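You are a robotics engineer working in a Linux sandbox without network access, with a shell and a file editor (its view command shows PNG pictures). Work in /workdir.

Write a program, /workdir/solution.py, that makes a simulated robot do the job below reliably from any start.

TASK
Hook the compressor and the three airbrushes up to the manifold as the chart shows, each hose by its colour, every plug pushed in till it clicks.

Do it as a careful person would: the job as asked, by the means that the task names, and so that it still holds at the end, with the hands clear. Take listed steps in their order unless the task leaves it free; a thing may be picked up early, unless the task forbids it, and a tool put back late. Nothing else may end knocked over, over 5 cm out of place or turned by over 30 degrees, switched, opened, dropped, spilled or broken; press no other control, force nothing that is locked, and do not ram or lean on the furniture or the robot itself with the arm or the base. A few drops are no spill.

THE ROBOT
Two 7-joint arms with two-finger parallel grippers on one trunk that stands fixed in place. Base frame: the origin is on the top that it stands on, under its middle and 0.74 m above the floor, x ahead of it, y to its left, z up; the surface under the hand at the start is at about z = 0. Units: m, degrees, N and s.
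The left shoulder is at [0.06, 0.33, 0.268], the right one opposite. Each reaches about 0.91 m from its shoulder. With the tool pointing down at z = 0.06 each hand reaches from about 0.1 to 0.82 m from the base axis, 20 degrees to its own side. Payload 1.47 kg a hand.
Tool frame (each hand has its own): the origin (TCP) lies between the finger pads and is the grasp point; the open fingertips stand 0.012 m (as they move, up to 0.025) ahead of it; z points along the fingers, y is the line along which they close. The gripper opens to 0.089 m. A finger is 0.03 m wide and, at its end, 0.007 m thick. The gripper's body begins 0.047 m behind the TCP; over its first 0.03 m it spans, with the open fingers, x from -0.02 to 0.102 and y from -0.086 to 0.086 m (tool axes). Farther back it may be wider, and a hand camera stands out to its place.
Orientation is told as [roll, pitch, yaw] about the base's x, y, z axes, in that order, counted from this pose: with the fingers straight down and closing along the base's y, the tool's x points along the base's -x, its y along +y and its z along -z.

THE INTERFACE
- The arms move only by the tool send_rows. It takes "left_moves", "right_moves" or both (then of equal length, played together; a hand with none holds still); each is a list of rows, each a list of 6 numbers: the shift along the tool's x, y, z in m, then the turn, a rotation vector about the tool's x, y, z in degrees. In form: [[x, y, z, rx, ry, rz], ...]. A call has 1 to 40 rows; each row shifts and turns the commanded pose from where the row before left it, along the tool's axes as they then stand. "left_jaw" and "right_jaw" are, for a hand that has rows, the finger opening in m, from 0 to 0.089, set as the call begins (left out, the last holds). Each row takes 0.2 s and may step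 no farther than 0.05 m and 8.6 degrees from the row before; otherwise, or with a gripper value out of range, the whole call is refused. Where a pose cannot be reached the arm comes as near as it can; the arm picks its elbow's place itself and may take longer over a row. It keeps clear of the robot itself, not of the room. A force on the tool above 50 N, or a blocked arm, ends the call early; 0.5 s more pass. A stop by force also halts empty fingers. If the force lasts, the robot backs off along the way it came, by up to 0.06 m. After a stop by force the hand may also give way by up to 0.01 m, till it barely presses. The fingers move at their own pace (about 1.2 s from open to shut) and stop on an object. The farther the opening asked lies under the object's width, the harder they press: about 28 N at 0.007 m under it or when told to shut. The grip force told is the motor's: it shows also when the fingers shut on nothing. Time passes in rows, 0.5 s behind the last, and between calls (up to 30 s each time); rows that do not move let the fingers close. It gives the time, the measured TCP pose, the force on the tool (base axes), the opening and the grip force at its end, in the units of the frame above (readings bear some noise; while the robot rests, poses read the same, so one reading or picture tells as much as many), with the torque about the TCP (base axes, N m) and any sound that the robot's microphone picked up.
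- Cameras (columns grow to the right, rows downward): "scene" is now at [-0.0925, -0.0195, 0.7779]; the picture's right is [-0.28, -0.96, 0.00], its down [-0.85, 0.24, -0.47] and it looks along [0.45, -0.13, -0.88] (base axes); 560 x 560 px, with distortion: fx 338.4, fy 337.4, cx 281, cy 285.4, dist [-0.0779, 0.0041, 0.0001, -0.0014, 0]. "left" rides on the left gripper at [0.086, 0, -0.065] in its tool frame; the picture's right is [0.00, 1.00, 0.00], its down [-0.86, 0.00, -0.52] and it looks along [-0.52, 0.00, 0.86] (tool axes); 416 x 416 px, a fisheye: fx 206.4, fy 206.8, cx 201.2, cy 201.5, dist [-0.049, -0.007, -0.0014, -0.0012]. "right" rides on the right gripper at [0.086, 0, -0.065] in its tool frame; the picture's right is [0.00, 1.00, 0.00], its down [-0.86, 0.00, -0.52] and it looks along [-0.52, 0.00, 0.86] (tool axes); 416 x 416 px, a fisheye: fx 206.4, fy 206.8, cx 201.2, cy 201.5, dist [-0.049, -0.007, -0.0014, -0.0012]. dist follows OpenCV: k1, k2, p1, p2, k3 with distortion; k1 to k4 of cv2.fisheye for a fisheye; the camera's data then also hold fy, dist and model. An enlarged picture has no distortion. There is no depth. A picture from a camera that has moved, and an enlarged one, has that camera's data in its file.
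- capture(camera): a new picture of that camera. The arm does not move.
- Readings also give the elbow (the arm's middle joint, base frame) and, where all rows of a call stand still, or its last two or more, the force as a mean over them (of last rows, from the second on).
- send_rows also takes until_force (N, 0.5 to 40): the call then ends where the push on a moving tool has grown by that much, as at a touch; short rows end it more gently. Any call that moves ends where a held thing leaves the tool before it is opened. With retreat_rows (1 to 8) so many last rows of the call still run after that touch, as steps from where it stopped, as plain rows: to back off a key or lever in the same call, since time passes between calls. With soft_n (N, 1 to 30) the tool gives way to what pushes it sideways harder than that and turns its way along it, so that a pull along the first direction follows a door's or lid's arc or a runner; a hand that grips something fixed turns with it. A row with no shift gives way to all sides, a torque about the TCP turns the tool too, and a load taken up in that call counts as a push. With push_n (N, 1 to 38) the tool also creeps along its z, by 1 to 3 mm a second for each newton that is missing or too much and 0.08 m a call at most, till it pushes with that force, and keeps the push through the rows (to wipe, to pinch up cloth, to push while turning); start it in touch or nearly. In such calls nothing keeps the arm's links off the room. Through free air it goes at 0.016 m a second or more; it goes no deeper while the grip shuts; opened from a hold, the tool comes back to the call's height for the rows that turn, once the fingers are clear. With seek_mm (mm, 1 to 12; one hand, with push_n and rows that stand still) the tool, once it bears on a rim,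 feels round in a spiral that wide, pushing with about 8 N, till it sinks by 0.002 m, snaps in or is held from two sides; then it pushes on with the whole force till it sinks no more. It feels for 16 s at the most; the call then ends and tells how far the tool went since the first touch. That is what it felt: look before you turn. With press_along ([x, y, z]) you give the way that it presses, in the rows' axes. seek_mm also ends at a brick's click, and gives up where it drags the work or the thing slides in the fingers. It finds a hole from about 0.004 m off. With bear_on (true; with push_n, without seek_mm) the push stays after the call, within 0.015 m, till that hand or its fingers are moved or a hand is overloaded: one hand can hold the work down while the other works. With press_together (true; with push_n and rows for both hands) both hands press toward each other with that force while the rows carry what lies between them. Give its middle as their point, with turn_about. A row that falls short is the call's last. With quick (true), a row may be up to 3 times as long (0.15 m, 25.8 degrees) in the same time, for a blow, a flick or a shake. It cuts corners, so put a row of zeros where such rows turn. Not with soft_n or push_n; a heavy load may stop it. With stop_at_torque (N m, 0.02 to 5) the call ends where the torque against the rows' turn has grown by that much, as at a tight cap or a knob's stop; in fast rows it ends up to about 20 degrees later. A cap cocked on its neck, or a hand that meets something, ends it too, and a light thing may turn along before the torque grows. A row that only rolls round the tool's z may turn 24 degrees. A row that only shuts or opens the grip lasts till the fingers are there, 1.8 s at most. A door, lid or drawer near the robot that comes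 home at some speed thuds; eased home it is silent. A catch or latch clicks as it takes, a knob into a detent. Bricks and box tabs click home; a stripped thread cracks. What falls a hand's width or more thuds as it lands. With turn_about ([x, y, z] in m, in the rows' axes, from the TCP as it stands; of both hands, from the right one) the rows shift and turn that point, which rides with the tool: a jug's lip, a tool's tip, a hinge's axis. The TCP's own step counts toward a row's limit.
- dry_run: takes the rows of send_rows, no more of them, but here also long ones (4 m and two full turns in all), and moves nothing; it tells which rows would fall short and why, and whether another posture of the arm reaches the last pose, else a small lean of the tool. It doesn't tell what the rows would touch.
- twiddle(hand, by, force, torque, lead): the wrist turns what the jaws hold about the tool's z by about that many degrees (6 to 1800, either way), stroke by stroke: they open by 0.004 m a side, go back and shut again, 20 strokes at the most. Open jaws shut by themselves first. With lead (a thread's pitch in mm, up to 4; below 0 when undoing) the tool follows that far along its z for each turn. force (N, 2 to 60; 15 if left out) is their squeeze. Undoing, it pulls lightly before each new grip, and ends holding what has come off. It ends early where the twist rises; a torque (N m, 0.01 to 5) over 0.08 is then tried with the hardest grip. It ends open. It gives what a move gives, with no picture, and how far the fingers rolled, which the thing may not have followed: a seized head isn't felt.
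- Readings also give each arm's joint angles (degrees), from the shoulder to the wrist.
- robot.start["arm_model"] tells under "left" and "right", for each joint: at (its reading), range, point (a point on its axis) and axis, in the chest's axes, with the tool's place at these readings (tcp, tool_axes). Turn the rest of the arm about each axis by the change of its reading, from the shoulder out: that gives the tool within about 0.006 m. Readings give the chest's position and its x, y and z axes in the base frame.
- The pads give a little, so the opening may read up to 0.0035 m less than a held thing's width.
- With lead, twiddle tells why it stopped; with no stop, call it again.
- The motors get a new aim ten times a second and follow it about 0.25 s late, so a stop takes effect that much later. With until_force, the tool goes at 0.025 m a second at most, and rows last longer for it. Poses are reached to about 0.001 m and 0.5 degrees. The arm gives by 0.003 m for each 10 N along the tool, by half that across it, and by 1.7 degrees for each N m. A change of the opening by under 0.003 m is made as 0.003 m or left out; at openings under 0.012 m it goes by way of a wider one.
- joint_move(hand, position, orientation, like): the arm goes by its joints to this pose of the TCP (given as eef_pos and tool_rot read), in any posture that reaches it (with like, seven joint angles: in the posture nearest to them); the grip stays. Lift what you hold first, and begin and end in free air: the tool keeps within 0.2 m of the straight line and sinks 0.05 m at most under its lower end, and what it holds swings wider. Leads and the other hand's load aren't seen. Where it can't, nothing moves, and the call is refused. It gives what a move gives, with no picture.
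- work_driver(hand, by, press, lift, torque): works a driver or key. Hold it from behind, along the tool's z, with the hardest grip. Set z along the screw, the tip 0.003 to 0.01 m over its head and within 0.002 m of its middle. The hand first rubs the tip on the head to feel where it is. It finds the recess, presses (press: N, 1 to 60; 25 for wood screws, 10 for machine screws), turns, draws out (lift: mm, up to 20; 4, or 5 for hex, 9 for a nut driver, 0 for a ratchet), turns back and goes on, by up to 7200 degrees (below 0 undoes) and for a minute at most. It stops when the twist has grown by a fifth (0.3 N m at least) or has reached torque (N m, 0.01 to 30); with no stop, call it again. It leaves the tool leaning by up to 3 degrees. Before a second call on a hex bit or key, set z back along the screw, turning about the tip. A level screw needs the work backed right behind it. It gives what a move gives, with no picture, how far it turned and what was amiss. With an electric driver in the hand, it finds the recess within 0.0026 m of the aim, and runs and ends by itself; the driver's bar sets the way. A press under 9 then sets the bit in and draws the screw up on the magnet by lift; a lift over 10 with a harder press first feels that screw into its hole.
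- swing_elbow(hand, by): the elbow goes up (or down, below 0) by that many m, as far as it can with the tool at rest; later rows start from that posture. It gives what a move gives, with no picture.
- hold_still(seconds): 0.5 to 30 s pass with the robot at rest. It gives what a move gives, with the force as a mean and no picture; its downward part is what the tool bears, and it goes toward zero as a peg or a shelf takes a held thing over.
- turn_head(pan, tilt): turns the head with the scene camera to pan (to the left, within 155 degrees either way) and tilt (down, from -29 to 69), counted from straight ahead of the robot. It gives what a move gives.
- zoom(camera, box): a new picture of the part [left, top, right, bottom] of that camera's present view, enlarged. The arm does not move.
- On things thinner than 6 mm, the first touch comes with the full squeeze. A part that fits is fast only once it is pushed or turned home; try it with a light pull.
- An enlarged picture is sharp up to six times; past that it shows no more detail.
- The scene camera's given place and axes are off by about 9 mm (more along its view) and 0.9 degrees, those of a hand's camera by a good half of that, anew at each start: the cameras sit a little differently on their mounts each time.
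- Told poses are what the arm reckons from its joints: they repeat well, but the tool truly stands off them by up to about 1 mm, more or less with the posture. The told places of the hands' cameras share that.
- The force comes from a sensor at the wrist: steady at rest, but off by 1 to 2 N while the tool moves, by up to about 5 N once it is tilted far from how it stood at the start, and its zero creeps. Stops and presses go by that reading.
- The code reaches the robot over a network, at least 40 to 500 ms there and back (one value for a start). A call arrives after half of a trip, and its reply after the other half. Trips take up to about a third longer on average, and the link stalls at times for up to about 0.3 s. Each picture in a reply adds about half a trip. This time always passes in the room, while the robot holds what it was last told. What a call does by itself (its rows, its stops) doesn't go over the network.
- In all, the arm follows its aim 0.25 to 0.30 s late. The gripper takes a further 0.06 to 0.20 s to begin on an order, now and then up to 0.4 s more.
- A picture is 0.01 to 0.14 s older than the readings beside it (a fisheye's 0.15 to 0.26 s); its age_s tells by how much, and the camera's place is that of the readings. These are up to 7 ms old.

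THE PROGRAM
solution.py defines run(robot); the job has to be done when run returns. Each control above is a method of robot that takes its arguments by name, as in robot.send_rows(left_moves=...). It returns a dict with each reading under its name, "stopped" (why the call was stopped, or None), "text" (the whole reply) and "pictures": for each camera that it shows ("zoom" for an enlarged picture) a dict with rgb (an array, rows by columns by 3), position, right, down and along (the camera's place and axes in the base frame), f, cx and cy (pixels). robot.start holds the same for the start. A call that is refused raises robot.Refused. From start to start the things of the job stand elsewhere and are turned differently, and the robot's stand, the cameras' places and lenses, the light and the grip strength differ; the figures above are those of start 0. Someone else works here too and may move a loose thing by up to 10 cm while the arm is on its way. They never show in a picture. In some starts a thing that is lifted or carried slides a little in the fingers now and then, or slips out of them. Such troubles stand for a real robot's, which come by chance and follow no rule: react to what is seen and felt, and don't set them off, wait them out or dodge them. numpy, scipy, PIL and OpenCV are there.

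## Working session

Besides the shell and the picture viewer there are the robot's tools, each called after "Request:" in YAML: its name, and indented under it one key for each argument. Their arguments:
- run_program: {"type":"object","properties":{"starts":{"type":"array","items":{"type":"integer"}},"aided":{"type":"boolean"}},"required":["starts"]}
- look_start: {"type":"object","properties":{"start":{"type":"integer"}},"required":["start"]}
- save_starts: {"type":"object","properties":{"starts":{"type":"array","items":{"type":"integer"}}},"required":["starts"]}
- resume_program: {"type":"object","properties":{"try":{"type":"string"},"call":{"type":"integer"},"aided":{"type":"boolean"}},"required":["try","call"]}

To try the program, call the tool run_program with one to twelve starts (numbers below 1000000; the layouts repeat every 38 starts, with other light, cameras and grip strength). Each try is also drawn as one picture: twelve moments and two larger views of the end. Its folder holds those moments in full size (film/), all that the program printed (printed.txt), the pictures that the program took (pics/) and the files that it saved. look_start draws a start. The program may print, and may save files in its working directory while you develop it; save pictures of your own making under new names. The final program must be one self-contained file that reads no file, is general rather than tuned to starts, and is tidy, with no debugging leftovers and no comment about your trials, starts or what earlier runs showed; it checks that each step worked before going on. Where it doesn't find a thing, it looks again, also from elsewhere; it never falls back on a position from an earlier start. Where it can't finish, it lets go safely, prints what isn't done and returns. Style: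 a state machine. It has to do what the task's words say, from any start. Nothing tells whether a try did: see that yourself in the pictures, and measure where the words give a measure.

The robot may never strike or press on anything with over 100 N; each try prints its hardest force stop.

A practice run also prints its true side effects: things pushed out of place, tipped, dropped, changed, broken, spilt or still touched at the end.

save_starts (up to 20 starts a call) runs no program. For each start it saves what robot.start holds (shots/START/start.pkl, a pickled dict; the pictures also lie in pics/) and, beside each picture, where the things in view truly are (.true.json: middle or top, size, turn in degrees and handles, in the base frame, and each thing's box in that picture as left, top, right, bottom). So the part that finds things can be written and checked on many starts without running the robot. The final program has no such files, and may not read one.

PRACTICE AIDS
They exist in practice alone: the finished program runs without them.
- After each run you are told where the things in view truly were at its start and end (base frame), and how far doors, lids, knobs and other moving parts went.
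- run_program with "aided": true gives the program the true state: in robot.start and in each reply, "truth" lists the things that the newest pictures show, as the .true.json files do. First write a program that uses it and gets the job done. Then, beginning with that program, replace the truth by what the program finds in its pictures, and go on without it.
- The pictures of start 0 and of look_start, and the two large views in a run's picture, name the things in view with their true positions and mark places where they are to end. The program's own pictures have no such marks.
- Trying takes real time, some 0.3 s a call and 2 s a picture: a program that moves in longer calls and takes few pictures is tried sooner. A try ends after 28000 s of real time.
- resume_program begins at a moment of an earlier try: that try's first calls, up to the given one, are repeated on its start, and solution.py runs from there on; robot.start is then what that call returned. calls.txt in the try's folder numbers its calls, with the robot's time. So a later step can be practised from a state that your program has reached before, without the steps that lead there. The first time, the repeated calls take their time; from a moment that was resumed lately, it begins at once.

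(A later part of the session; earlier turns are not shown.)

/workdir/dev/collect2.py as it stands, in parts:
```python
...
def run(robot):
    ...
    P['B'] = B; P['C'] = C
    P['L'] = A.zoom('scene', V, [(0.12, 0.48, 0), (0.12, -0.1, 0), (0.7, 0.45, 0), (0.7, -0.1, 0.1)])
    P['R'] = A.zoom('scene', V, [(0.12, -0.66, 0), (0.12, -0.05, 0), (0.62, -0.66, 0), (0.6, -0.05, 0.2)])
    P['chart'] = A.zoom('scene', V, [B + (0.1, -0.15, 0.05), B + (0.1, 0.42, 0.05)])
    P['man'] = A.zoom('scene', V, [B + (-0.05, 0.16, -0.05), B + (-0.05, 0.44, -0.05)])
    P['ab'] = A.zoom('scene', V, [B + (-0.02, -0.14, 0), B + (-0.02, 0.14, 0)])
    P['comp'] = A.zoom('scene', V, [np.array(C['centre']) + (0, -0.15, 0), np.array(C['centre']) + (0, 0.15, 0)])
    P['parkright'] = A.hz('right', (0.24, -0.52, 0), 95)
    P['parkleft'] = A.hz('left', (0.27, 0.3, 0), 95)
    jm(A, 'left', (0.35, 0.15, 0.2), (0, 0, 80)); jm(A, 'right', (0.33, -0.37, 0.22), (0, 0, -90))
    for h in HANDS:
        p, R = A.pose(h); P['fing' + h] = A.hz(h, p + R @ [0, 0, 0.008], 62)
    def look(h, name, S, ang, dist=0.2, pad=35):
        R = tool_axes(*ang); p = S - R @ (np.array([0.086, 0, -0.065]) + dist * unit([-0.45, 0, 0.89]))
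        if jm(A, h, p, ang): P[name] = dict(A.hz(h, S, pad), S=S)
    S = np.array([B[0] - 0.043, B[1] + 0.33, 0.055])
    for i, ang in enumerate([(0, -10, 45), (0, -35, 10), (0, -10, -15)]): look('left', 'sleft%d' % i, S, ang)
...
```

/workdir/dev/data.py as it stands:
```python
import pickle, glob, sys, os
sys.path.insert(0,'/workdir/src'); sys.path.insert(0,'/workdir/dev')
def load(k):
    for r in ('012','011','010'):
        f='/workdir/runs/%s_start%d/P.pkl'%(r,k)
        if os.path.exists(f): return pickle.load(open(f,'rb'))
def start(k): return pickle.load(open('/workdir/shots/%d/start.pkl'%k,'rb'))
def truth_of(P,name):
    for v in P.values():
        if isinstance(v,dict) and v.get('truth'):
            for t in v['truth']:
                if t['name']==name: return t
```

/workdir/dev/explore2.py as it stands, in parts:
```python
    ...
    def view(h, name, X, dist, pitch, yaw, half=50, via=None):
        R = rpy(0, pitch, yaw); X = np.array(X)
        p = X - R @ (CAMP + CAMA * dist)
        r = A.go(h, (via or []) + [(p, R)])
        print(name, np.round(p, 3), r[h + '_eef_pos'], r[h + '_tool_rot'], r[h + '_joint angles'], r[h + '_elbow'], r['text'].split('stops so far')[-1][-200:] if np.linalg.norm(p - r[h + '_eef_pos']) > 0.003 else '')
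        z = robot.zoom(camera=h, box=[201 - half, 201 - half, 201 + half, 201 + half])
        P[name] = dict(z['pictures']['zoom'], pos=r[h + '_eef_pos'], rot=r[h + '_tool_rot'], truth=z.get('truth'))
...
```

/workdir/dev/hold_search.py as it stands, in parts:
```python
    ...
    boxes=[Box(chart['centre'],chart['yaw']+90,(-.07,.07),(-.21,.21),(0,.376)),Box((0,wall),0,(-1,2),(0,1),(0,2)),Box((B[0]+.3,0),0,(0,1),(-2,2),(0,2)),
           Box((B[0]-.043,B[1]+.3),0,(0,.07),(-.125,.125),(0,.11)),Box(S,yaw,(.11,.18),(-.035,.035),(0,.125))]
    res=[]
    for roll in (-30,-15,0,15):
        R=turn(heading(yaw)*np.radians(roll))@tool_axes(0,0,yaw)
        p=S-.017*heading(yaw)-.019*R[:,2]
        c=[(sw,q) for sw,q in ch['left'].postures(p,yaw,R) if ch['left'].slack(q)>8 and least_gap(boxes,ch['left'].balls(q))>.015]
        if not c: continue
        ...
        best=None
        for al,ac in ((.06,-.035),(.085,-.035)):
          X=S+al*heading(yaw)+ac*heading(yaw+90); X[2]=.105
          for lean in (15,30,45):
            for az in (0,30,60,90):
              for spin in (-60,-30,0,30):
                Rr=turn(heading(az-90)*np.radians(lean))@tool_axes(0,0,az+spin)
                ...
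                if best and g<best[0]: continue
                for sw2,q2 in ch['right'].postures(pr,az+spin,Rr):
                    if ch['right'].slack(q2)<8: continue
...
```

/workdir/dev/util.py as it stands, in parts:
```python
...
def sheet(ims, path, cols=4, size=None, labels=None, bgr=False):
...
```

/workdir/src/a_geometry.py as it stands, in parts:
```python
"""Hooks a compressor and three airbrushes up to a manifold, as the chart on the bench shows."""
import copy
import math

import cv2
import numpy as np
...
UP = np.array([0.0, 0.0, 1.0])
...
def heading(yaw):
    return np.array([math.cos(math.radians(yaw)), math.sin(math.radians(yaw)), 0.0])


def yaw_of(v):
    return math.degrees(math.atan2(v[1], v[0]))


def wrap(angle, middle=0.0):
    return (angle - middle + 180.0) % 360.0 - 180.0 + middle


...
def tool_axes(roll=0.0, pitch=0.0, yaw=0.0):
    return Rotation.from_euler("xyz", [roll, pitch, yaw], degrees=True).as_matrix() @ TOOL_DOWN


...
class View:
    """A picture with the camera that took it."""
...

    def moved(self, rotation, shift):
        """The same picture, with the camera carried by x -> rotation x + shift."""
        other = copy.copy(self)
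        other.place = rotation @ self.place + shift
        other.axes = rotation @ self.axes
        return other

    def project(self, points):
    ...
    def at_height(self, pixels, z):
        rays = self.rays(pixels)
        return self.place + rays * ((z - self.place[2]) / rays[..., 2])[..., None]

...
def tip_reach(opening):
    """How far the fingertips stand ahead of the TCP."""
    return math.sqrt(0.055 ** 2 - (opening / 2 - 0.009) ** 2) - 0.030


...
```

```bash
cd /workdir && python - <<'E'
s=open('dev/hold_search.py').read()
s=s.replace("ch['left']","ch['X']").replace("ch['right']","ch['left']").replace("ch['X']","ch['right']")
s=s.replace("(-30,-15,0,15)","(0,10,20)").replace("((.06,-.035),(.085,-.035))","((.06,.035),(.085,.035))").replace("for lean in (15,30,45)","for lean in (0,15,30)").replace("for az in (0,30,60,90)","for az in (-60,-90,-120)").replace("for spin in (-60,-30,0,30)","for spin in (90,135,180,225)")
s=s.replace("(.11,.18),(-.035,.035),(0,.125))","(.125,.18),(-.03,.03),(0,.125))")
open('dev/hold_search2.py','w').write(s)
E
time python dev/hold_search2.py | sed 's/np.float64//g'
```

```text
0 yaw   0 [(0.029, 0, 0.0, 0.085, 30, -90, 180, 0.0), (0.037, 10, 0.0, 0.06, 30, -120, 225, 0.0), (0.04, 20, 0.0, 0.06, 30, -90, 225, 0.0)]
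1 yaw   5 [(0.029, 0, 0.0, 0.06, 30, -120, 225, 20), (0.033, 10, 0.0, 0.06, 30, -120, 225, 20), (0.043, 20, 0.0, 0.06, 30, -90, 225, 0.0)]
2 yaw   2 [(0.029, 0, 0.0, 0.085, 30, -90, 180, 0.0), (0.035, 10, 0.0, 0.06, 30, -120, 225, 10), (0.041, 20, 0.0, 0.06, 30, -90, 225, 0.0)]
3 yaw  36 [(0.03, 0, 10, 0.06, 30, -90, 225, 0.0), (0.034, 10, 20, 0.06, 30, -60, 90, 30)]
4 yaw  32 [(0.036, 10, 0.0, 0.06, 30, -120, 135, 30), (0.047, 20, 10, 0.06, 30, -60, 90, 30)]
5 yaw -26 [(0.028, 10, 0.0, 0.085, 30, -120, 180, 60), (0.042, 20, 0.0, 0.06, 30, -120, 225, 30)]
6 yaw  10 [(0.031, 0, 0.0, 0.06, 30, -120, 225, 0.0), (0.031, 10, 0.0, 0.06, 30, -120, 225, 0.0), (0.045, 20, 0.0, 0.06, 30, -90, 225, 10)]
7 yaw  35 []
8 yaw -29 [(0.029, 10, 0.0, 0.085, 30, -120, 180, 0.0), (0.04, 20, 0.0, 0.06, 30, -120, 225, 50)]
9 yaw  14 [(0.028, 0, 0.0, 0.06, 30, -120, 225, 50), (0.031, 10, 0.0, 0.06, 30, -90, 225, 30)]
10 yaw  10 [(0.031, 0, 0.0, 0.06, 30, -120, 225, 0.0), (0.031, 10, 0.0, 0.06, 30, -120, 225, 0.0), (0.045, 20, 0.0, 0.06, 30, -90, 225, 20)]
11 yaw  20 [(0.026, 0, 0.0, 0.06, 30, -120, 225, 0.0), (0.036, 10, 0.0, 0.06, 30, -120, 135, 10)]
12 yaw  35 [(0.029, 0, 0.0, 0.06, 30, -90, 225, 40), (0.034, 10, 10, 0.06, 30, -120, 135, 30)]
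13 yaw  18 [(0.027, 0, 0.0, 0.06, 30, -120, 225, 0.0), (0.035, 10, 0.0, 0.06, 30, -120, 135, 10), (0.043, 20, 10, 0.06, 30, -90, 225, 30)]
14 yaw -13 [(0.024, 0, 0.0, 0.085, 30, -90, 225, 30), (0.033, 10, 0.0, 0.06, 30, -120, 225, 0.0), (0.044, 20, 0.0, 0.06, 30, -120, 225, 20)]
15 yaw  29 [(0.029, 0, 0.0, 0.085, 30, -60, 180, 0.0), (0.037, 10, 10, 0.06, 30, -90, 225, 20)]
16 yaw   1 [(0.029, 0, 0.0, 0.085, 30, -90, 180, 0.0), (0.036, 10, 0.0, 0.06, 30, -120, 225, 20), (0.04, 20, 0.0, 0.06, 30, -90, 225, 20)]
17 yaw  -4 [(0.038, 10, 0.0, 0.06, 30, -120, 225, 0.0), (0.039, 20, 0.0, 0.06, 30, -120, 225, 50)]
18 yaw -26 [(0.028, 0, 0.0, 0.085, 30, -120, 180, 10), (0.028, 10, 0.0, 0.085, 30, -120, 180, 10), (0.042, 20, 0.0, 0.06, 30, -120, 225, 10)]
19 yaw  34 [(0.029, 0, 0.0, 0.06, 30, -90, 225, 0.0), (0.035, 10, 10, 0.06, 30, -120, 135, 20)]
real	0m8.611s
user	0m8.714s
sys	0m0.104s
```

```bash
cd /workdir && python - <<'E'
import sys; sys.path.insert(0,'dev')
from data import *; from util import *; from a_geometry import *
ims=[];lab=[]
for k,keys in ((6,('L','R','chart','man','ab','sright3')),(8,('fingleft','fingright','parkright','sleft0','sleft1','sright2'))):
    P=load(k)
    for key in keys: ims.append(P[key]['rgb']); lab.append('%d %s'%(k,key))
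sheet(ims,'v/mix.png',cols=4,size=480,labels=lab)
E
```

```text
(no output)
```

View /workdir/v/mix.png

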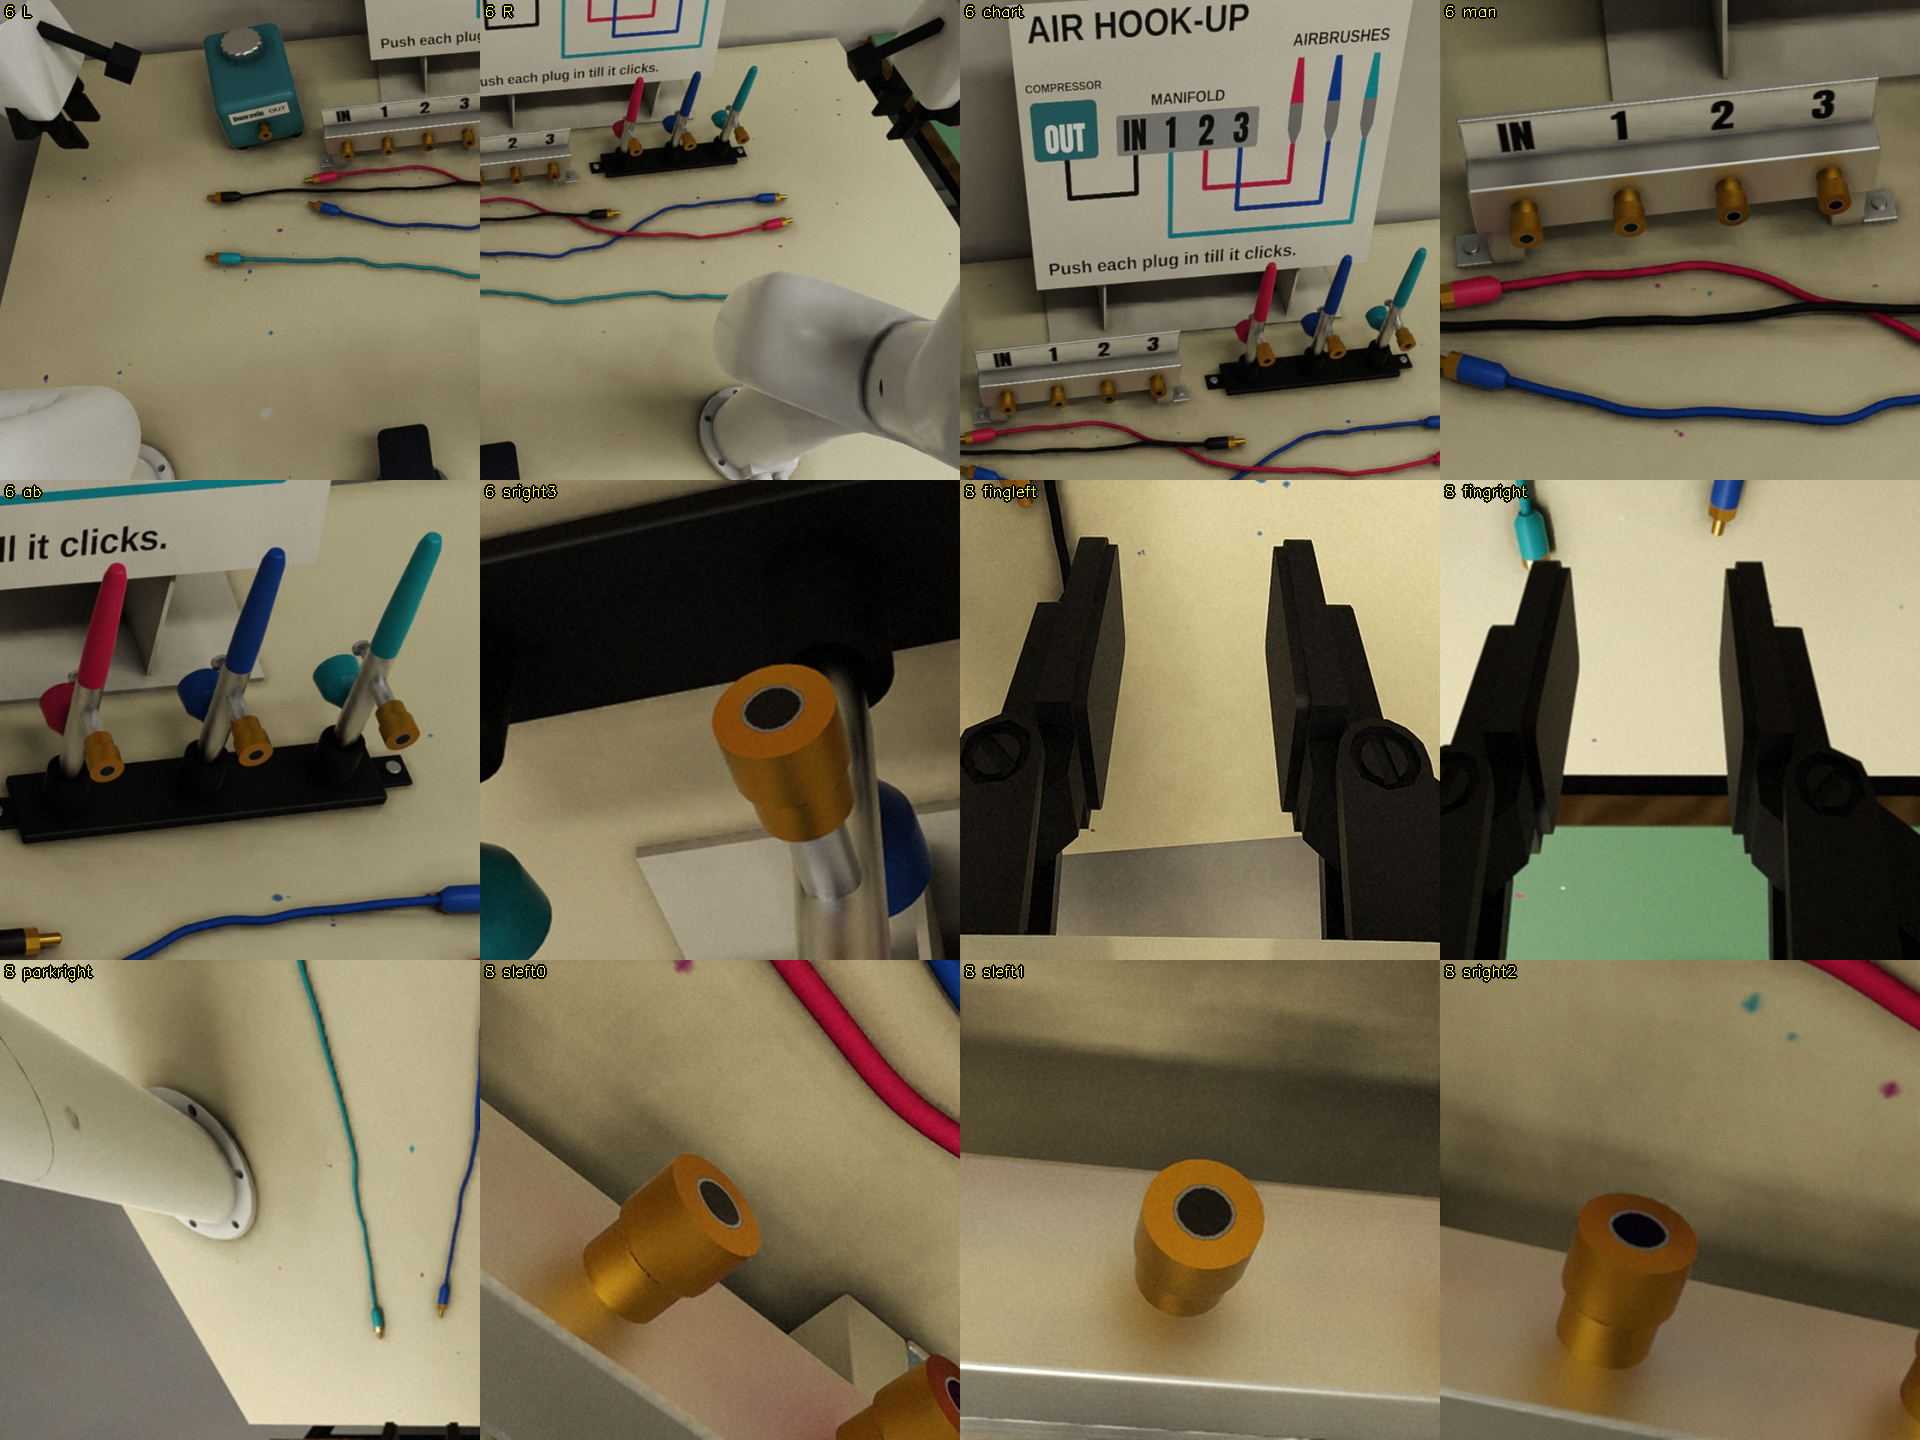

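```bash
cd /workdir && cat > dev/hue_stats.py <<'E'
import sys; sys.path.insert(0,'dev')
from data import *; from util import *; from a_geometry import *
np.set_printoptions(precision=2,suppress=True,linewidth=200)
def norm(rgb):
    px=rgb[::4,::4].reshape(-1,3).astype(np.float32)+1
    hi=px.max(1); pale=px[(px.min(1)>0.55*hi)&(hi>60)]
    pale=pale[pale.max(1)>=np.median(pale.max(1))]
    w=np.median(pale,0); return rgb/w.astype(np.float32),w
H={}
for key in ('L','R','parkright','parkleft','man','sleft1','fingright'):
    hist=np.zeros((100,360)); ws=[]
    for k in range(20):
        n,w=norm(load(k)[key]['rgb']); ws.append(w)
        hsv=cv2.cvtColor(n,cv2.COLOR_RGB2HSV); m=(hsv[...,2]>0.25)
        hist+=np.histogram2d(hsv[...,1][m],hsv[...,0][m],bins=(100,360),range=((0,1),(0,360)))[0]
    ws=np.array(ws); print(key,(ws/ws[:,1:2]).min(0),(ws/ws[:,1:2]).max(0),ws[:,1].min(),ws[:,1].max())
    im=cv2.applyColorMap(np.uint8(np.clip(np.log1p(hist)*30,0,255)),cv2.COLORMAP_JET); im=cv2.resize(im,(900,200),interpolation=cv2.INTER_NEAREST)
    for h in range(0,360,30): cv2.putText(im,str(h),(int(h*2.5),195),0,.4,(255,255,255)); cv2.line(im,(int(h*2.5),180),(int(h*2.5),200),(255,255,255))
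    H[key]=im
sheet(list(H.values()),'v/hue.png',cols=2,labels=list(H),bgr=True)
E
python dev/hue_stats.py
```

```text
L [1.   1.   0.75] [1.11 1.   0.89] 132.0 200.0
R [0.99 1.   0.8 ] [1.11 1.   0.92] 148.0 214.0
parkright [1.   1.   0.81] [1.11 1.   0.91] 157.0 204.0
parkleft [1.02 1.   0.77] [1.1  1.   0.88] 128.0 205.0
man [1.   1.   0.74] [1.13 1.   0.9 ] 130.0 190.0
sleft1 [1.03 1.   0.75] [1.14 1.   0.86] 106.0 149.0
fingright [1.01 1.   0.83] [1.11 1.   0.91] 166.0 233.0
```

View /workdir/v/hue.png

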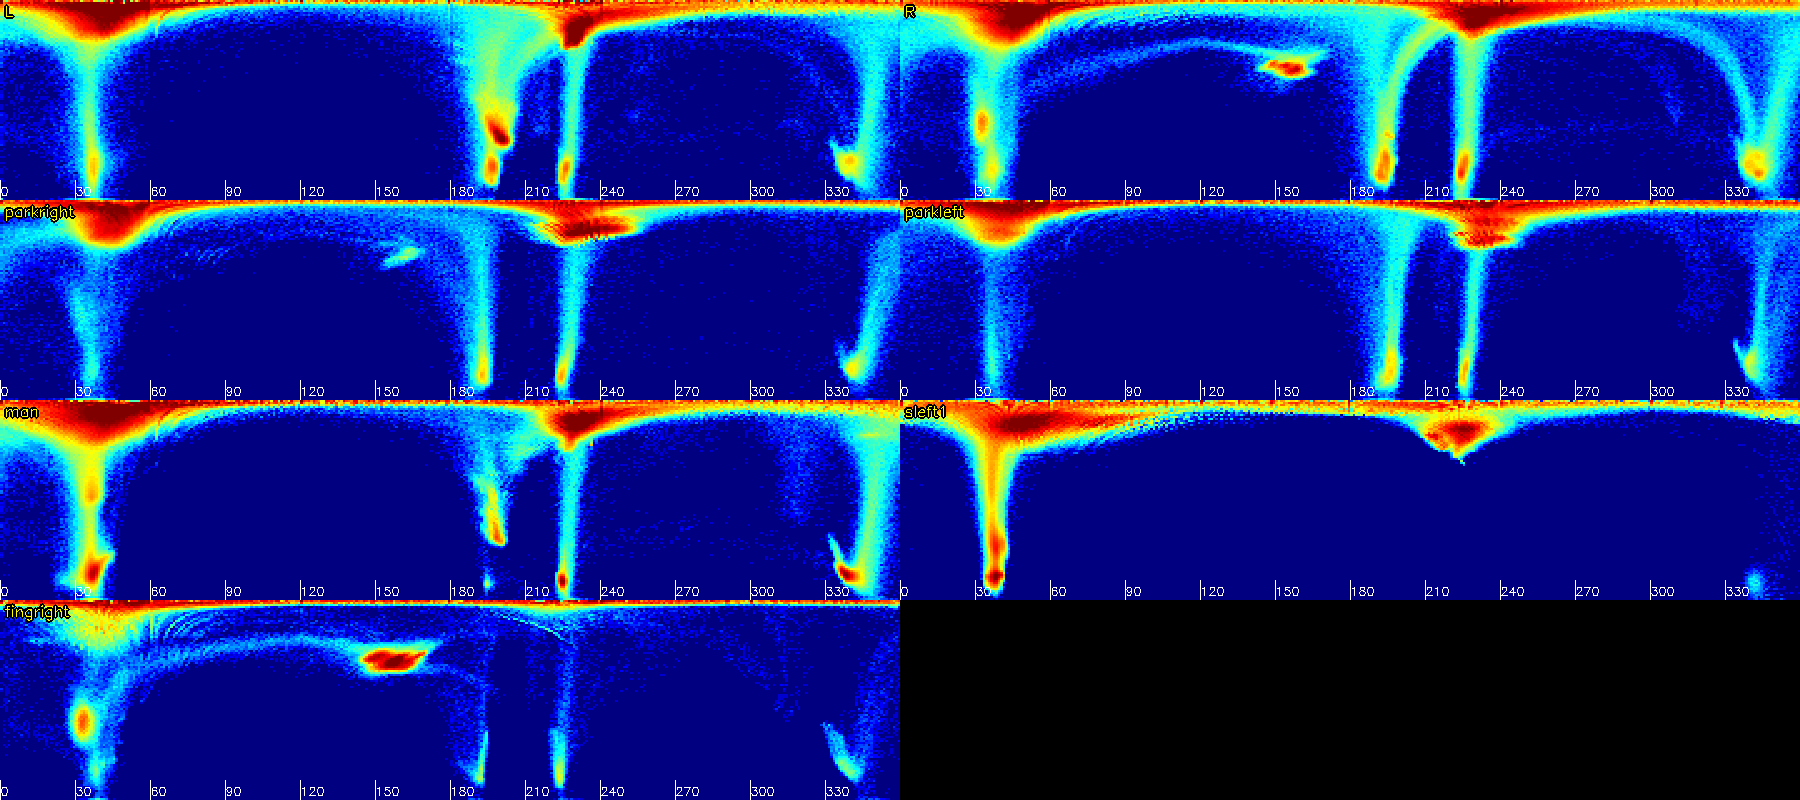

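```bash
cd /workdir && cat > src/b_colour.py <<'E'


# ---------------------------------------------------------------- colours

BLACK, PINK, BLUE, TEAL, BRASS, LIGHT, WARM = range(7)
NAMES = ("black", "pink", "blue", "teal")
HUES = {PINK: (343, 18, 28), BLUE: (227, 12, 19), TEAL: (192, 16, 22), BRASS: (38, 18, 30)}


def ramp(value, start, end):
    return np.clip((value - start) / (end - start), 0.0, 1.0)


def paint_of(rgb):
    """For each pixel how much it is of each hose colour and of brass, how light and how warm it is."""
    sample = rgb[::4, ::4].reshape(-1, 3).astype(np.float32) + 1
    top = sample.max(1)
    pale = (sample.min(1) > 0.55 * top) & (top > 60)
    white = np.median(sample[pale & (top >= np.median(top[pale]))], 0) if pale.any() else np.full(3, 160.0)
    even = (cv2.GaussianBlur(rgb.astype(np.float32), (0, 0), 0.6) / white).astype(np.float32)
    hue, depth, light = cv2.split(cv2.cvtColor(even, cv2.COLOR_RGB2HSV))
    vivid = ramp(depth, 0.3, 0.55) * ramp(depth * light, 0.05, 0.11)
    paint = np.empty(rgb.shape[:2] + (7,), np.float32)
    paint[..., BLACK] = ramp(light, 0.38, 0.24) * (1 - vivid)
    for layer, (middle, inner, outer) in HUES.items():
        paint[..., layer] = vivid * ramp(np.abs(wrap(hue - middle)), outer, inner)
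    paint[..., LIGHT] = light
    paint[..., WARM] = (even[..., 0] - even[..., 2]) / (light + 0.1)
    return paint


def sample(image, pixels):
    """Values of an image between its pixels; nought beyond its border."""
    flat = np.asarray(pixels, np.float32).reshape(-1, 2)
    grid = np.resize(flat, (-(-len(flat) // 1024), 1024, 2))
    layers = image.reshape(image.shape[:2] + (-1,))
    values = [cv2.remap(np.ascontiguousarray(layers[..., i]), grid, None, cv2.INTER_LINEAR).ravel()[:len(flat)]
              for i in range(layers.shape[2])]
    return np.stack(values, -1).reshape(np.shape(pixels)[:-1] + image.shape[2:])


def grid(*spans):
    """All combinations of the spans' values, one to a row."""
    return np.stack(np.meshgrid(*spans, indexing="ij"), -1).reshape(-1, len(spans))
E
cat > src/c_fixtures.py <<'E'


# ---------------------------------------------------------------- sockets, compressor and chart

PORT_HEIGHT, PORT_PITCH = 0.055, 0.06
BRUSH_HEIGHT, BRUSH_PITCH = 0.093, 0.085


def socket_likeness(view, mouths, yaw):
    """How much each place looks like a dark hole in a brass face."""
    angles = np.arange(12) * math.pi / 6
    circle = np.outer(np.cos(angles), heading(yaw + 90)) + np.outer(np.sin(angles), UP)
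    spots = np.r_[0.0015 * circle[::3], 0.0033 * circle, 0.0057 * circle]
    seen = sample(view.paint[..., [LIGHT, WARM]], view.project(mouths[:, None] + spots))
    (hole_light, hole_warm), (face_light, face_warm) = seen[:, :16].mean(1).T, seen[:, 16:].mean(1).T
    dullest = np.sort(seen[:, 16:, 1], 1)[:, :4].mean(1)
    return np.minimum(face_warm - hole_warm + 1 - hole_light / (face_light + 0.05), 4 * dullest) / 2


def find_hole(view, guess, yaw, radius):
    """The socket mouth at the guess's height that lies within the radius, and how like one it looks."""
    best = np.array(guess, float)
    for reach, step in ((radius, 0.001), (0.0015, 0.0002)):
        span = np.arange(-reach, reach + 1e-6, step)
        mouths = best + grid(span, span, [0.0])
        likeness = socket_likeness(view, mouths, yaw)
        best = mouths[likeness.argmax()]
    return np.average(mouths, 0, np.maximum(likeness - 0.97 * likeness.max(), 1e-9)), float(likeness.max())


def find_holes(view, height, yaw=0.0):
    """All socket mouths in a picture, supposing that they lie at this height."""
    rows, columns = np.nonzero(ndimage.maximum_filter(view.paint[..., BRASS], 9)
                               * ndimage.uniform_filter(view.paint[..., BRASS], 25) > 0.06)
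    if not len(rows):
        return []
    mouths = view.at_height(np.c_[columns, rows].astype(float), height)
    likeness = socket_likeness(view, mouths, yaw)
    found = []
    while likeness.max() > 0.25 and len(found) < 12:
        mouth = mouths[likeness.argmax()]
        found.append(find_hole(view, mouth, yaw, 0.001))
        likeness[np.linalg.norm(mouths - mouth, axis=1) < 0.02] = 0
    return found


def find_row(views, count, height, pitch):
    """The mouths of so many sockets that stand in a row, from left to right, or None."""
    holes = [hole for view in views for hole in find_holes(view, height)]
    mouths = np.array([mouth for mouth, _ in holes])
    best, row = 0.0, None
    for left in mouths:
        for right in mouths:
            span = left - right
            if abs(np.linalg.norm(span) / (pitch * (count - 1)) - 1) < 0.06 and abs(yaw_of(span) - 90) < 30:
                apart = np.linalg.norm(np.linspace(left, right, count)[:, None] - mouths, axis=2)
                likeness = sum(holes[i][1] for i in apart.argmin(1))
                if apart.min(1).max() < 0.005 and likeness > best:
                    best, row = likeness, mouths[apart.argmin(1)]
    return row
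E
python - <<'E'
s=open('/workdir/src/a_geometry.py').read()
s=s.replace("import copy\nimport math\n","import copy\nimport functools\nimport math\n")
s=s.replace('''    def moved(self, rotation, shift):''','''    @functools.cached_property
    def paint(self):
        return paint_of(self.rgb)

    def moved(self, rotation, shift):''')
open('/workdir/src/a_geometry.py','w').write(s)
E
cat >> dev/data.py <<'E'
def program(g):
    for f in sorted(glob.glob('/workdir/src/[a-z]_*.py')): exec(compile(open(f).read(),f,'exec'),g)
E
cat > dev/t_holes.py <<'E'
import sys,time; sys.path.insert(0,'dev')
from data import *; from util import *; program(globals())
np.set_printoptions(precision=1,suppress=True,linewidth=200)
for k in range(20):
    P=load(k); B=P['B']; t=time.time()
    V=[View(P[n]) for n in ('L','R')]
    m=find_row(V,4,.055,.06); a=find_row(V,3,.093,.085)
    tm=np.array([[B[0]-.043,B[1]+d,.055] for d in (.39,.33,.27,.21)]); ta=np.array([[B[0]-.043,B[1]+d,.093] for d in (.085,0,-.085)])
    print(k,'%.1fs'%(time.time()-t),None if m is None else ((m-tm)*1000)[[0,3],:2].ravel(),None if a is None else ((a-ta)*1000)[[0,2],:2].ravel(),[[round(l,2) for _,l in find_holes(v,.055)] for v in V])
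E
python dev/t_holes.py
```

```text
0 0.2s None None [[0.34, 0.28, 0.28, 0.27], [0.31, 0.26]]
1 0.2s [ 6.3 -0.7  7.8 -3.5] [ 9.1 -5.7 10.1 -8.9] [[0.42, 0.4, 0.38, 0.37, 0.36], [0.38, 0.37, 0.37, 0.37, 0.37]]
2 0.1s [  5.1 -21.4   3.  -22. ] [  1.4 -23.   -0.6 -26. ] [[0.39, 0.37, 0.35], [0.35, 0.36, 0.34, 0.34, 0.33, 0.34, 0.31]]
3 0.1s [-2.8 -4.1 -0.7 -4.3] None [[0.3, 0.27, 0.28, 0.27], [0.33, 0.27, 0.26]]
4 0.2s [12.5  6.1 11.2  2.1] [10.3 -0.7  9.1 -4.2] [[0.39, 0.35, 0.34, 0.34, 0.33], [0.33, 0.33, 0.32, 0.32]]
5 0.2s [ 6.8 20.7  6.5 17. ] None [[0.34, 0.31, 0.3, 0.3, 0.27], [0.28, 0.27]]
6 0.1s [ 9.2  2.3  9.5 -1.3] None [[0.33, 0.3, 0.3, 0.29, 0.29], [0.31, 0.28, 0.28, 0.27]]
7 0.2s [-3.9  9.3 -5.2 10.1] [-6.3 10.8 -7.6 12.3] [[0.37, 0.38, 0.37, 0.37, 0.36], [0.37, 0.36, 0.34, 0.34, 0.25]]
8 0.2s [-18.7  15.8 -16.6  15.7] [-15.   15.5 -13.4  16.2] [[0.39, 0.39, 0.39, 0.33], [0.33, 0.33, 0.31, 0.3]]
9 0.1s [13.3 -3.  13.5 -5.7] None [[0.3, 0.28, 0.27, 0.26, 0.26], [0.27, 0.26]]
10 0.2s [ 5.7 10.7  3.6 10.3] [ 2.2 10.2 -0.  11.8] [[0.34, 0.33, 0.31, 0.31, 0.3], [0.31, 0.3, 0.29, 0.28]]
11 0.1s [-1.1  4.8 -2.2  5.4] None [[0.32, 0.28, 0.27, 0.27, 0.27, 0.26], [0.26, 0.26, 0.26]]
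12 0.2s [ 1.  -7.5  0.4 -9.5] [  0.3 -11.1  -0.3 -13.2] [[0.38, 0.36, 0.33, 0.32, 0.31], [0.38, 0.3, 0.3, 0.27]]
13 0.2s [ 7.4  0.5  4.2 -2.3] [ 2.2 -4.4 -1.1 -5.9] [[0.34, 0.32, 0.3, 0.31, 0.31], [0.36, 0.31, 0.29, 0.29, 0.28]]
14 0.2s [ 2.2 -3.6 -1.8 -5.8] [-4.4 -6.9 -8.3 -7.4] [[0.42, 0.39, 0.38, 0.37, 0.31], [0.38, 0.37, 0.37, 0.35, 0.35]]
15 0.2s [-21.6  -8.8 -23.   -4.7] None [[0.29, 0.28, 0.27, 0.28, 0.27], [0.28, 0.26, 0.26, 0.26]]
16 0.2s [ 2.9 17.1  4.8 17.8] None [[0.35, 0.31, 0.28, 0.28, 0.28], [0.26, 0.27, 0.26]]
17 0.2s [14.9  1.2 12.5 -1.6] [10.8 -3.4  8.6 -5.4] [[0.37, 0.37, 0.37, 0.35, 0.36], [0.36, 0.36, 0.33, 0.33]]
18 0.1s None None [[0.29, 0.27, 0.27], [0.26, 0.26, 0.26, 0.25]]
19 0.2s [ 4.  16.   1.9 13.4] [ 0.4 11.7 -2.  11.3] [[0.31, 0.31, 0.3, 0.3, 0.28], [0.31, 0.29, 0.29, 0.29]]
```

```bash
cd /workdir && sed -i 's/likeness.max() > 0.25 and len(found) < 12/likeness.max() > 0.13 and len(found) < 12/' src/c_fixtures.py && python - <<'E'
s=open('dev/t_holes.py').read()
s=s.replace("for v in V])","for v in V+[View(P[n]) for n in ('man','ab','comp')]])")
open('dev/t_holes.py','w').write(s)
E
python dev/t_holes.py | sed 's/, /,/g; s/0\././g'
```

```text
0 .2s [-5.6 -5.1 -1.1 -2.3] [ 1.7 -.3  5.9  .7] [[.34,.28,.28,.27,.21,.18,.17,.17,.16],[.31,.26,.25,.25,.25,.23,.23,.21],[.7,.63,.62,.61,.19,.15,.15,.15,.14],[.6,.58,.57,.17,.16,.14],[.64,.14]]
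1 .2s [ 6.3 -.7  7.8 -3.5] [ 9.1 -5.7 1.1 -8.9] [[.42,.4,.38,.37,.36,.2,.18,.17,.15],[.38,.37,.37,.37,.37,.15,.15,.15],[.65,.66,.72,.63,.15,.15,.15,.14,.14],[.62,.62,.59,.17],[.63,.62,.2,.15]]
2 .2s [  5.1 -21.4   3.  -22. ] [  1.4 -23.   -.6 -26. ] [[.39,.37,.35,.21,.2,.18,.17,.17],[.35,.36,.34,.34,.33,.34,.31,.16,.18,.14,.14,.18],[.64,.64,.64,.63,.28,.14,.14,.13],[.6,.6,.58,.18,.15],[.66]]
3 .2s [-2.8 -4.1 -.7 -4.3] [ .8 -4.6  2.8 -6.5] [[.3,.27,.28,.27,.25,.18,.18,.16,.15],[.33,.27,.26,.26,.25,.21,.21,.15,.14],[.64,.64,.63,.62,.14,.14,.13,.13],[.65,.61,.59,.16],[.49]]
4 .2s [12.5  6.1 11.2  2.1] [1.3 -.7  9.1 -4.2] [[.39,.35,.34,.34,.33,.19,.18,.18,.16,.15],[.33,.33,.32,.32,.17,.18,.16],[.71,.64,.64,.64,.15,.15,.15,.14],[.62,.62,.6,.15],[.56]]
5 .2s [ 6.8 2.7  6.5 17. ] [ 6.5 14.7  6.2 13.6] [[.34,.31,.3,.3,.27,.17,.17,.16,.16,.16,.13],[.28,.27,.25,.17,.15,.15],[.68,.64,.68,.63,.21,.15,.15,.14,.14],[.63,.62,.61,.19],[.63,.3,.15]]
6 .2s [ 9.2  2.3  9.5 -1.3] [ 9.7 -4.   9.6 -7.2] [[.33,.3,.3,.29,.29,.2,.18,.17,.15,.14,.14],[.31,.28,.28,.27,.26,.23,.24,.23,.2,.15],[.61,.6,.65,.6,.17,.16,.15,.14,.14],[.61,.6,.59,.26,.15],[.59,.59,.3,.14]]
7 .2s [-3.9  9.3 -5.2 1.1] [-6.3 1.8 -7.6 12.3] [[.37,.38,.37,.37,.36,.17,.16,.15,.14,.15],[.37,.36,.34,.34,.25,.26,.2,.19,.18,.18,.17,.18],[.65,.64,.63,.62,.14,.14,.13],[.62,.59,.59,.28,.17],[.54,.22]]
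8 .2s [-18.7  15.8 -16.6  15.7] [-15.   15.5 -13.4  16.2] [[.39,.39,.39,.33,.21,.19,.2,.17,.16,.15],[.33,.33,.31,.3,.28,.24,.2,.19,.16,.15,.16],[.72,.75,.71,.61,.21,.14,.13,.13],[.61,.6,.59,.23,.16,.15],[.72,.31,.13]]
9 .2s [13.3 -3.  13.5 -5.7] [ 14.   -7.9  14.1 -11.6] [[.3,.28,.27,.26,.26,.17,.15,.15,.13],[.27,.26,.25,.24,.23,.22,.19,.17,.16,.18,.16,.14],[.6,.6,.6,.59,.15,.14,.14,.13],[.59,.58,.57,.27,.17],[.61,.6,.14]]
10 .2s [ 5.7 1.7  3.6 1.3] [ 2.2 1.2 -.  11.8] [[.34,.33,.31,.31,.3,.21,.17,.18,.17,.14],[.31,.3,.29,.28,.22,.2,.22,.23,.19,.15,.16,.14],[.63,.62,.61,.6,.25,.15,.14,.14,.13],[.58,.58,.56,.16],[.59,.17]]
11 .2s [-1.1  4.8 -2.2  5.4] [-2.7  5.7 -3.9  7.1] [[.32,.28,.27,.27,.27,.26,.18,.17,.16],[.26,.26,.26,.25,.23,.23,.19,.18,.17,.15,.13],[.62,.61,.62,.61,.14,.14,.14],[.6,.59,.59,.2,.14],[.58,.25,.15]]
12 .2s [ 1.  -7.5  .4 -9.5] [  .3 -11.1  -.3 -13.2] [[.38,.36,.33,.32,.31,.18,.17,.16,.16,.15],[.38,.3,.3,.27,.17,.18,.16,.17,.14,.18,.13],[.67,.68,.59,.58,.16,.16,.15,.15],[.6,.58,.56,.22,.18],[.5]]
13 .2s [ 7.4  .5  4.2 -2.3] [ 2.2 -4.4 -1.1 -5.9] [[.34,.32,.3,.31,.31,.18,.17,.16,.16],[.36,.31,.29,.29,.28,.16,.15,.15],[.68,.63,.64,.63,.15,.13],[.74,.6,.59,.21,.17],[.62,.61]]
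14 .2s [ 2.2 -3.6 -1.8 -5.8] [-4.4 -6.9 -8.3 -7.4] [[.42,.39,.38,.37,.31,.17,.16,.15],[.38,.37,.37,.35,.35,.18,.17,.17,.16],[.71,.65,.65,.65,.15,.15,.14,.13],[.61,.61,.6,.18],[.7,.57,.15]]
15 .2s [-21.6  -8.8 -23.   -4.7] [-24.2  -1.4 -25.6   2.9] [[.29,.28,.27,.28,.27,.21,.18,.15,.15],[.28,.26,.26,.26,.24,.2,.2,.16,.14],[.61,.61,.61,.6,.15,.15,.15,.14],[.6,.59,.59,.17,.16],[.54]]
16 .2s [ 2.9 17.1  4.8 17.8] [ 6.  18.6  7.4 2. ] [[.35,.31,.28,.28,.28,.17,.16,.16,.15],[.26,.27,.26,.24,.22,.22,.17,.17,.16,.17,.14,.15],[.6,.61,.6,.59,.2,.15,.14,.14,.14],[.6,.59,.59],[.67,.57,.24,.19,.14]]
17 .2s [14.9  1.2 12.5 -1.6] [1.8 -3.4  8.6 -5.4] [[.37,.37,.37,.35,.36,.18,.17,.16,.16],[.36,.36,.33,.33,.21,.14,.14],[.65,.64,.63,.61,.13,.13],[.62,.6,.59,.26,.14],[.65,.62]]
18 .1s None [-25.4  19.1 -26.1  21.7] [[.29,.27,.27,.2,.19,.18,.17,.14],[.26,.26,.26,.25,.24,.23,.22],[.63,.63,.62,.62,.14,.13,.13],[.59,.58,.57,.17],[.61,.43,.13]]
19 .2s [ 4.  16.   1.9 13.4] [ .4 11.7 -2.  11.3] [[.31,.31,.3,.3,.28,.17,.17,.15,.15],[.31,.29,.29,.29,.2,.17,.15,.15],[.65,.65,.64,.64,.15,.15,.15,.14,.13],[.63,.62,.61,.16,.14],[.62,.51,.15,.15]]
```

```bash
cd /workdir && cat > dev/t_fing0.py <<'E'
import sys,time; sys.path.insert(0,'dev')
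from data import *; from util import *; program(globals())
np.set_printoptions(precision=4,suppress=True,linewidth=200)
P=load(8); d=P['fingleft']; V=View(d); p=np.array(d['pos']); R=tool_axes(*d['rot']); V=V.moved(R.T,-R.T@p)
print(V.place,V.axes,V.focal,V.centre,d['width'],tip_reach(d['width']))
im=cv2.resize(np.uint8(255*(d['rgb']/255.)**.6),None,fx=2.5,fy=2.5,interpolation=cv2.INTER_CUBIC)
for i in range(0,416,20):
    cv2.putText(im,str(i),(int(i*2.5),12),0,.35,(255,0,0)); cv2.putText(im,str(i),(0,int(i*2.5)),0,.35,(255,0,0))
    for j in range(0,416,20): cv2.circle(im,(int(i*2.5+.75),int(j*2.5+.75)),1,(255,0,0))
cv2.imwrite('v/f.png',im[:,:,::-1])
print([ (load(k)['fingleft']['width'],load(k)['fingright']['width']) for k in range(20)])
E
python dev/t_fing0.py
```

```text
[ 0.0867  0.0006 -0.0642] [[ 0.0014 -0.8564 -0.5164]
 [ 1.      0.0016  0.0001]
 [ 0.0008 -0.5164  0.8564]] [551.3 551.3] [208.5 -14.9] 0.03 0.02467174773134658
[(0.0304, 0.0304), (0.0299, 0.0304), (0.0299, 0.0297), (0.03, 0.03), (0.03, 0.0303), (0.0296, 0.0301), (0.0296, 0.03), (0.0296, 0.03), (0.03, 0.03), (0.03, 0.0297), (0.0295, 0.03), (0.0299, 0.0297), (0.0296, 0.0299), (0.0295, 0.0301), (0.03, 0.0296), (0.0297, 0.03), (0.0296, 0.03), (0.03, 0.0304), (0.03, 0.0296), (0.0299, 0.0299)]
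```

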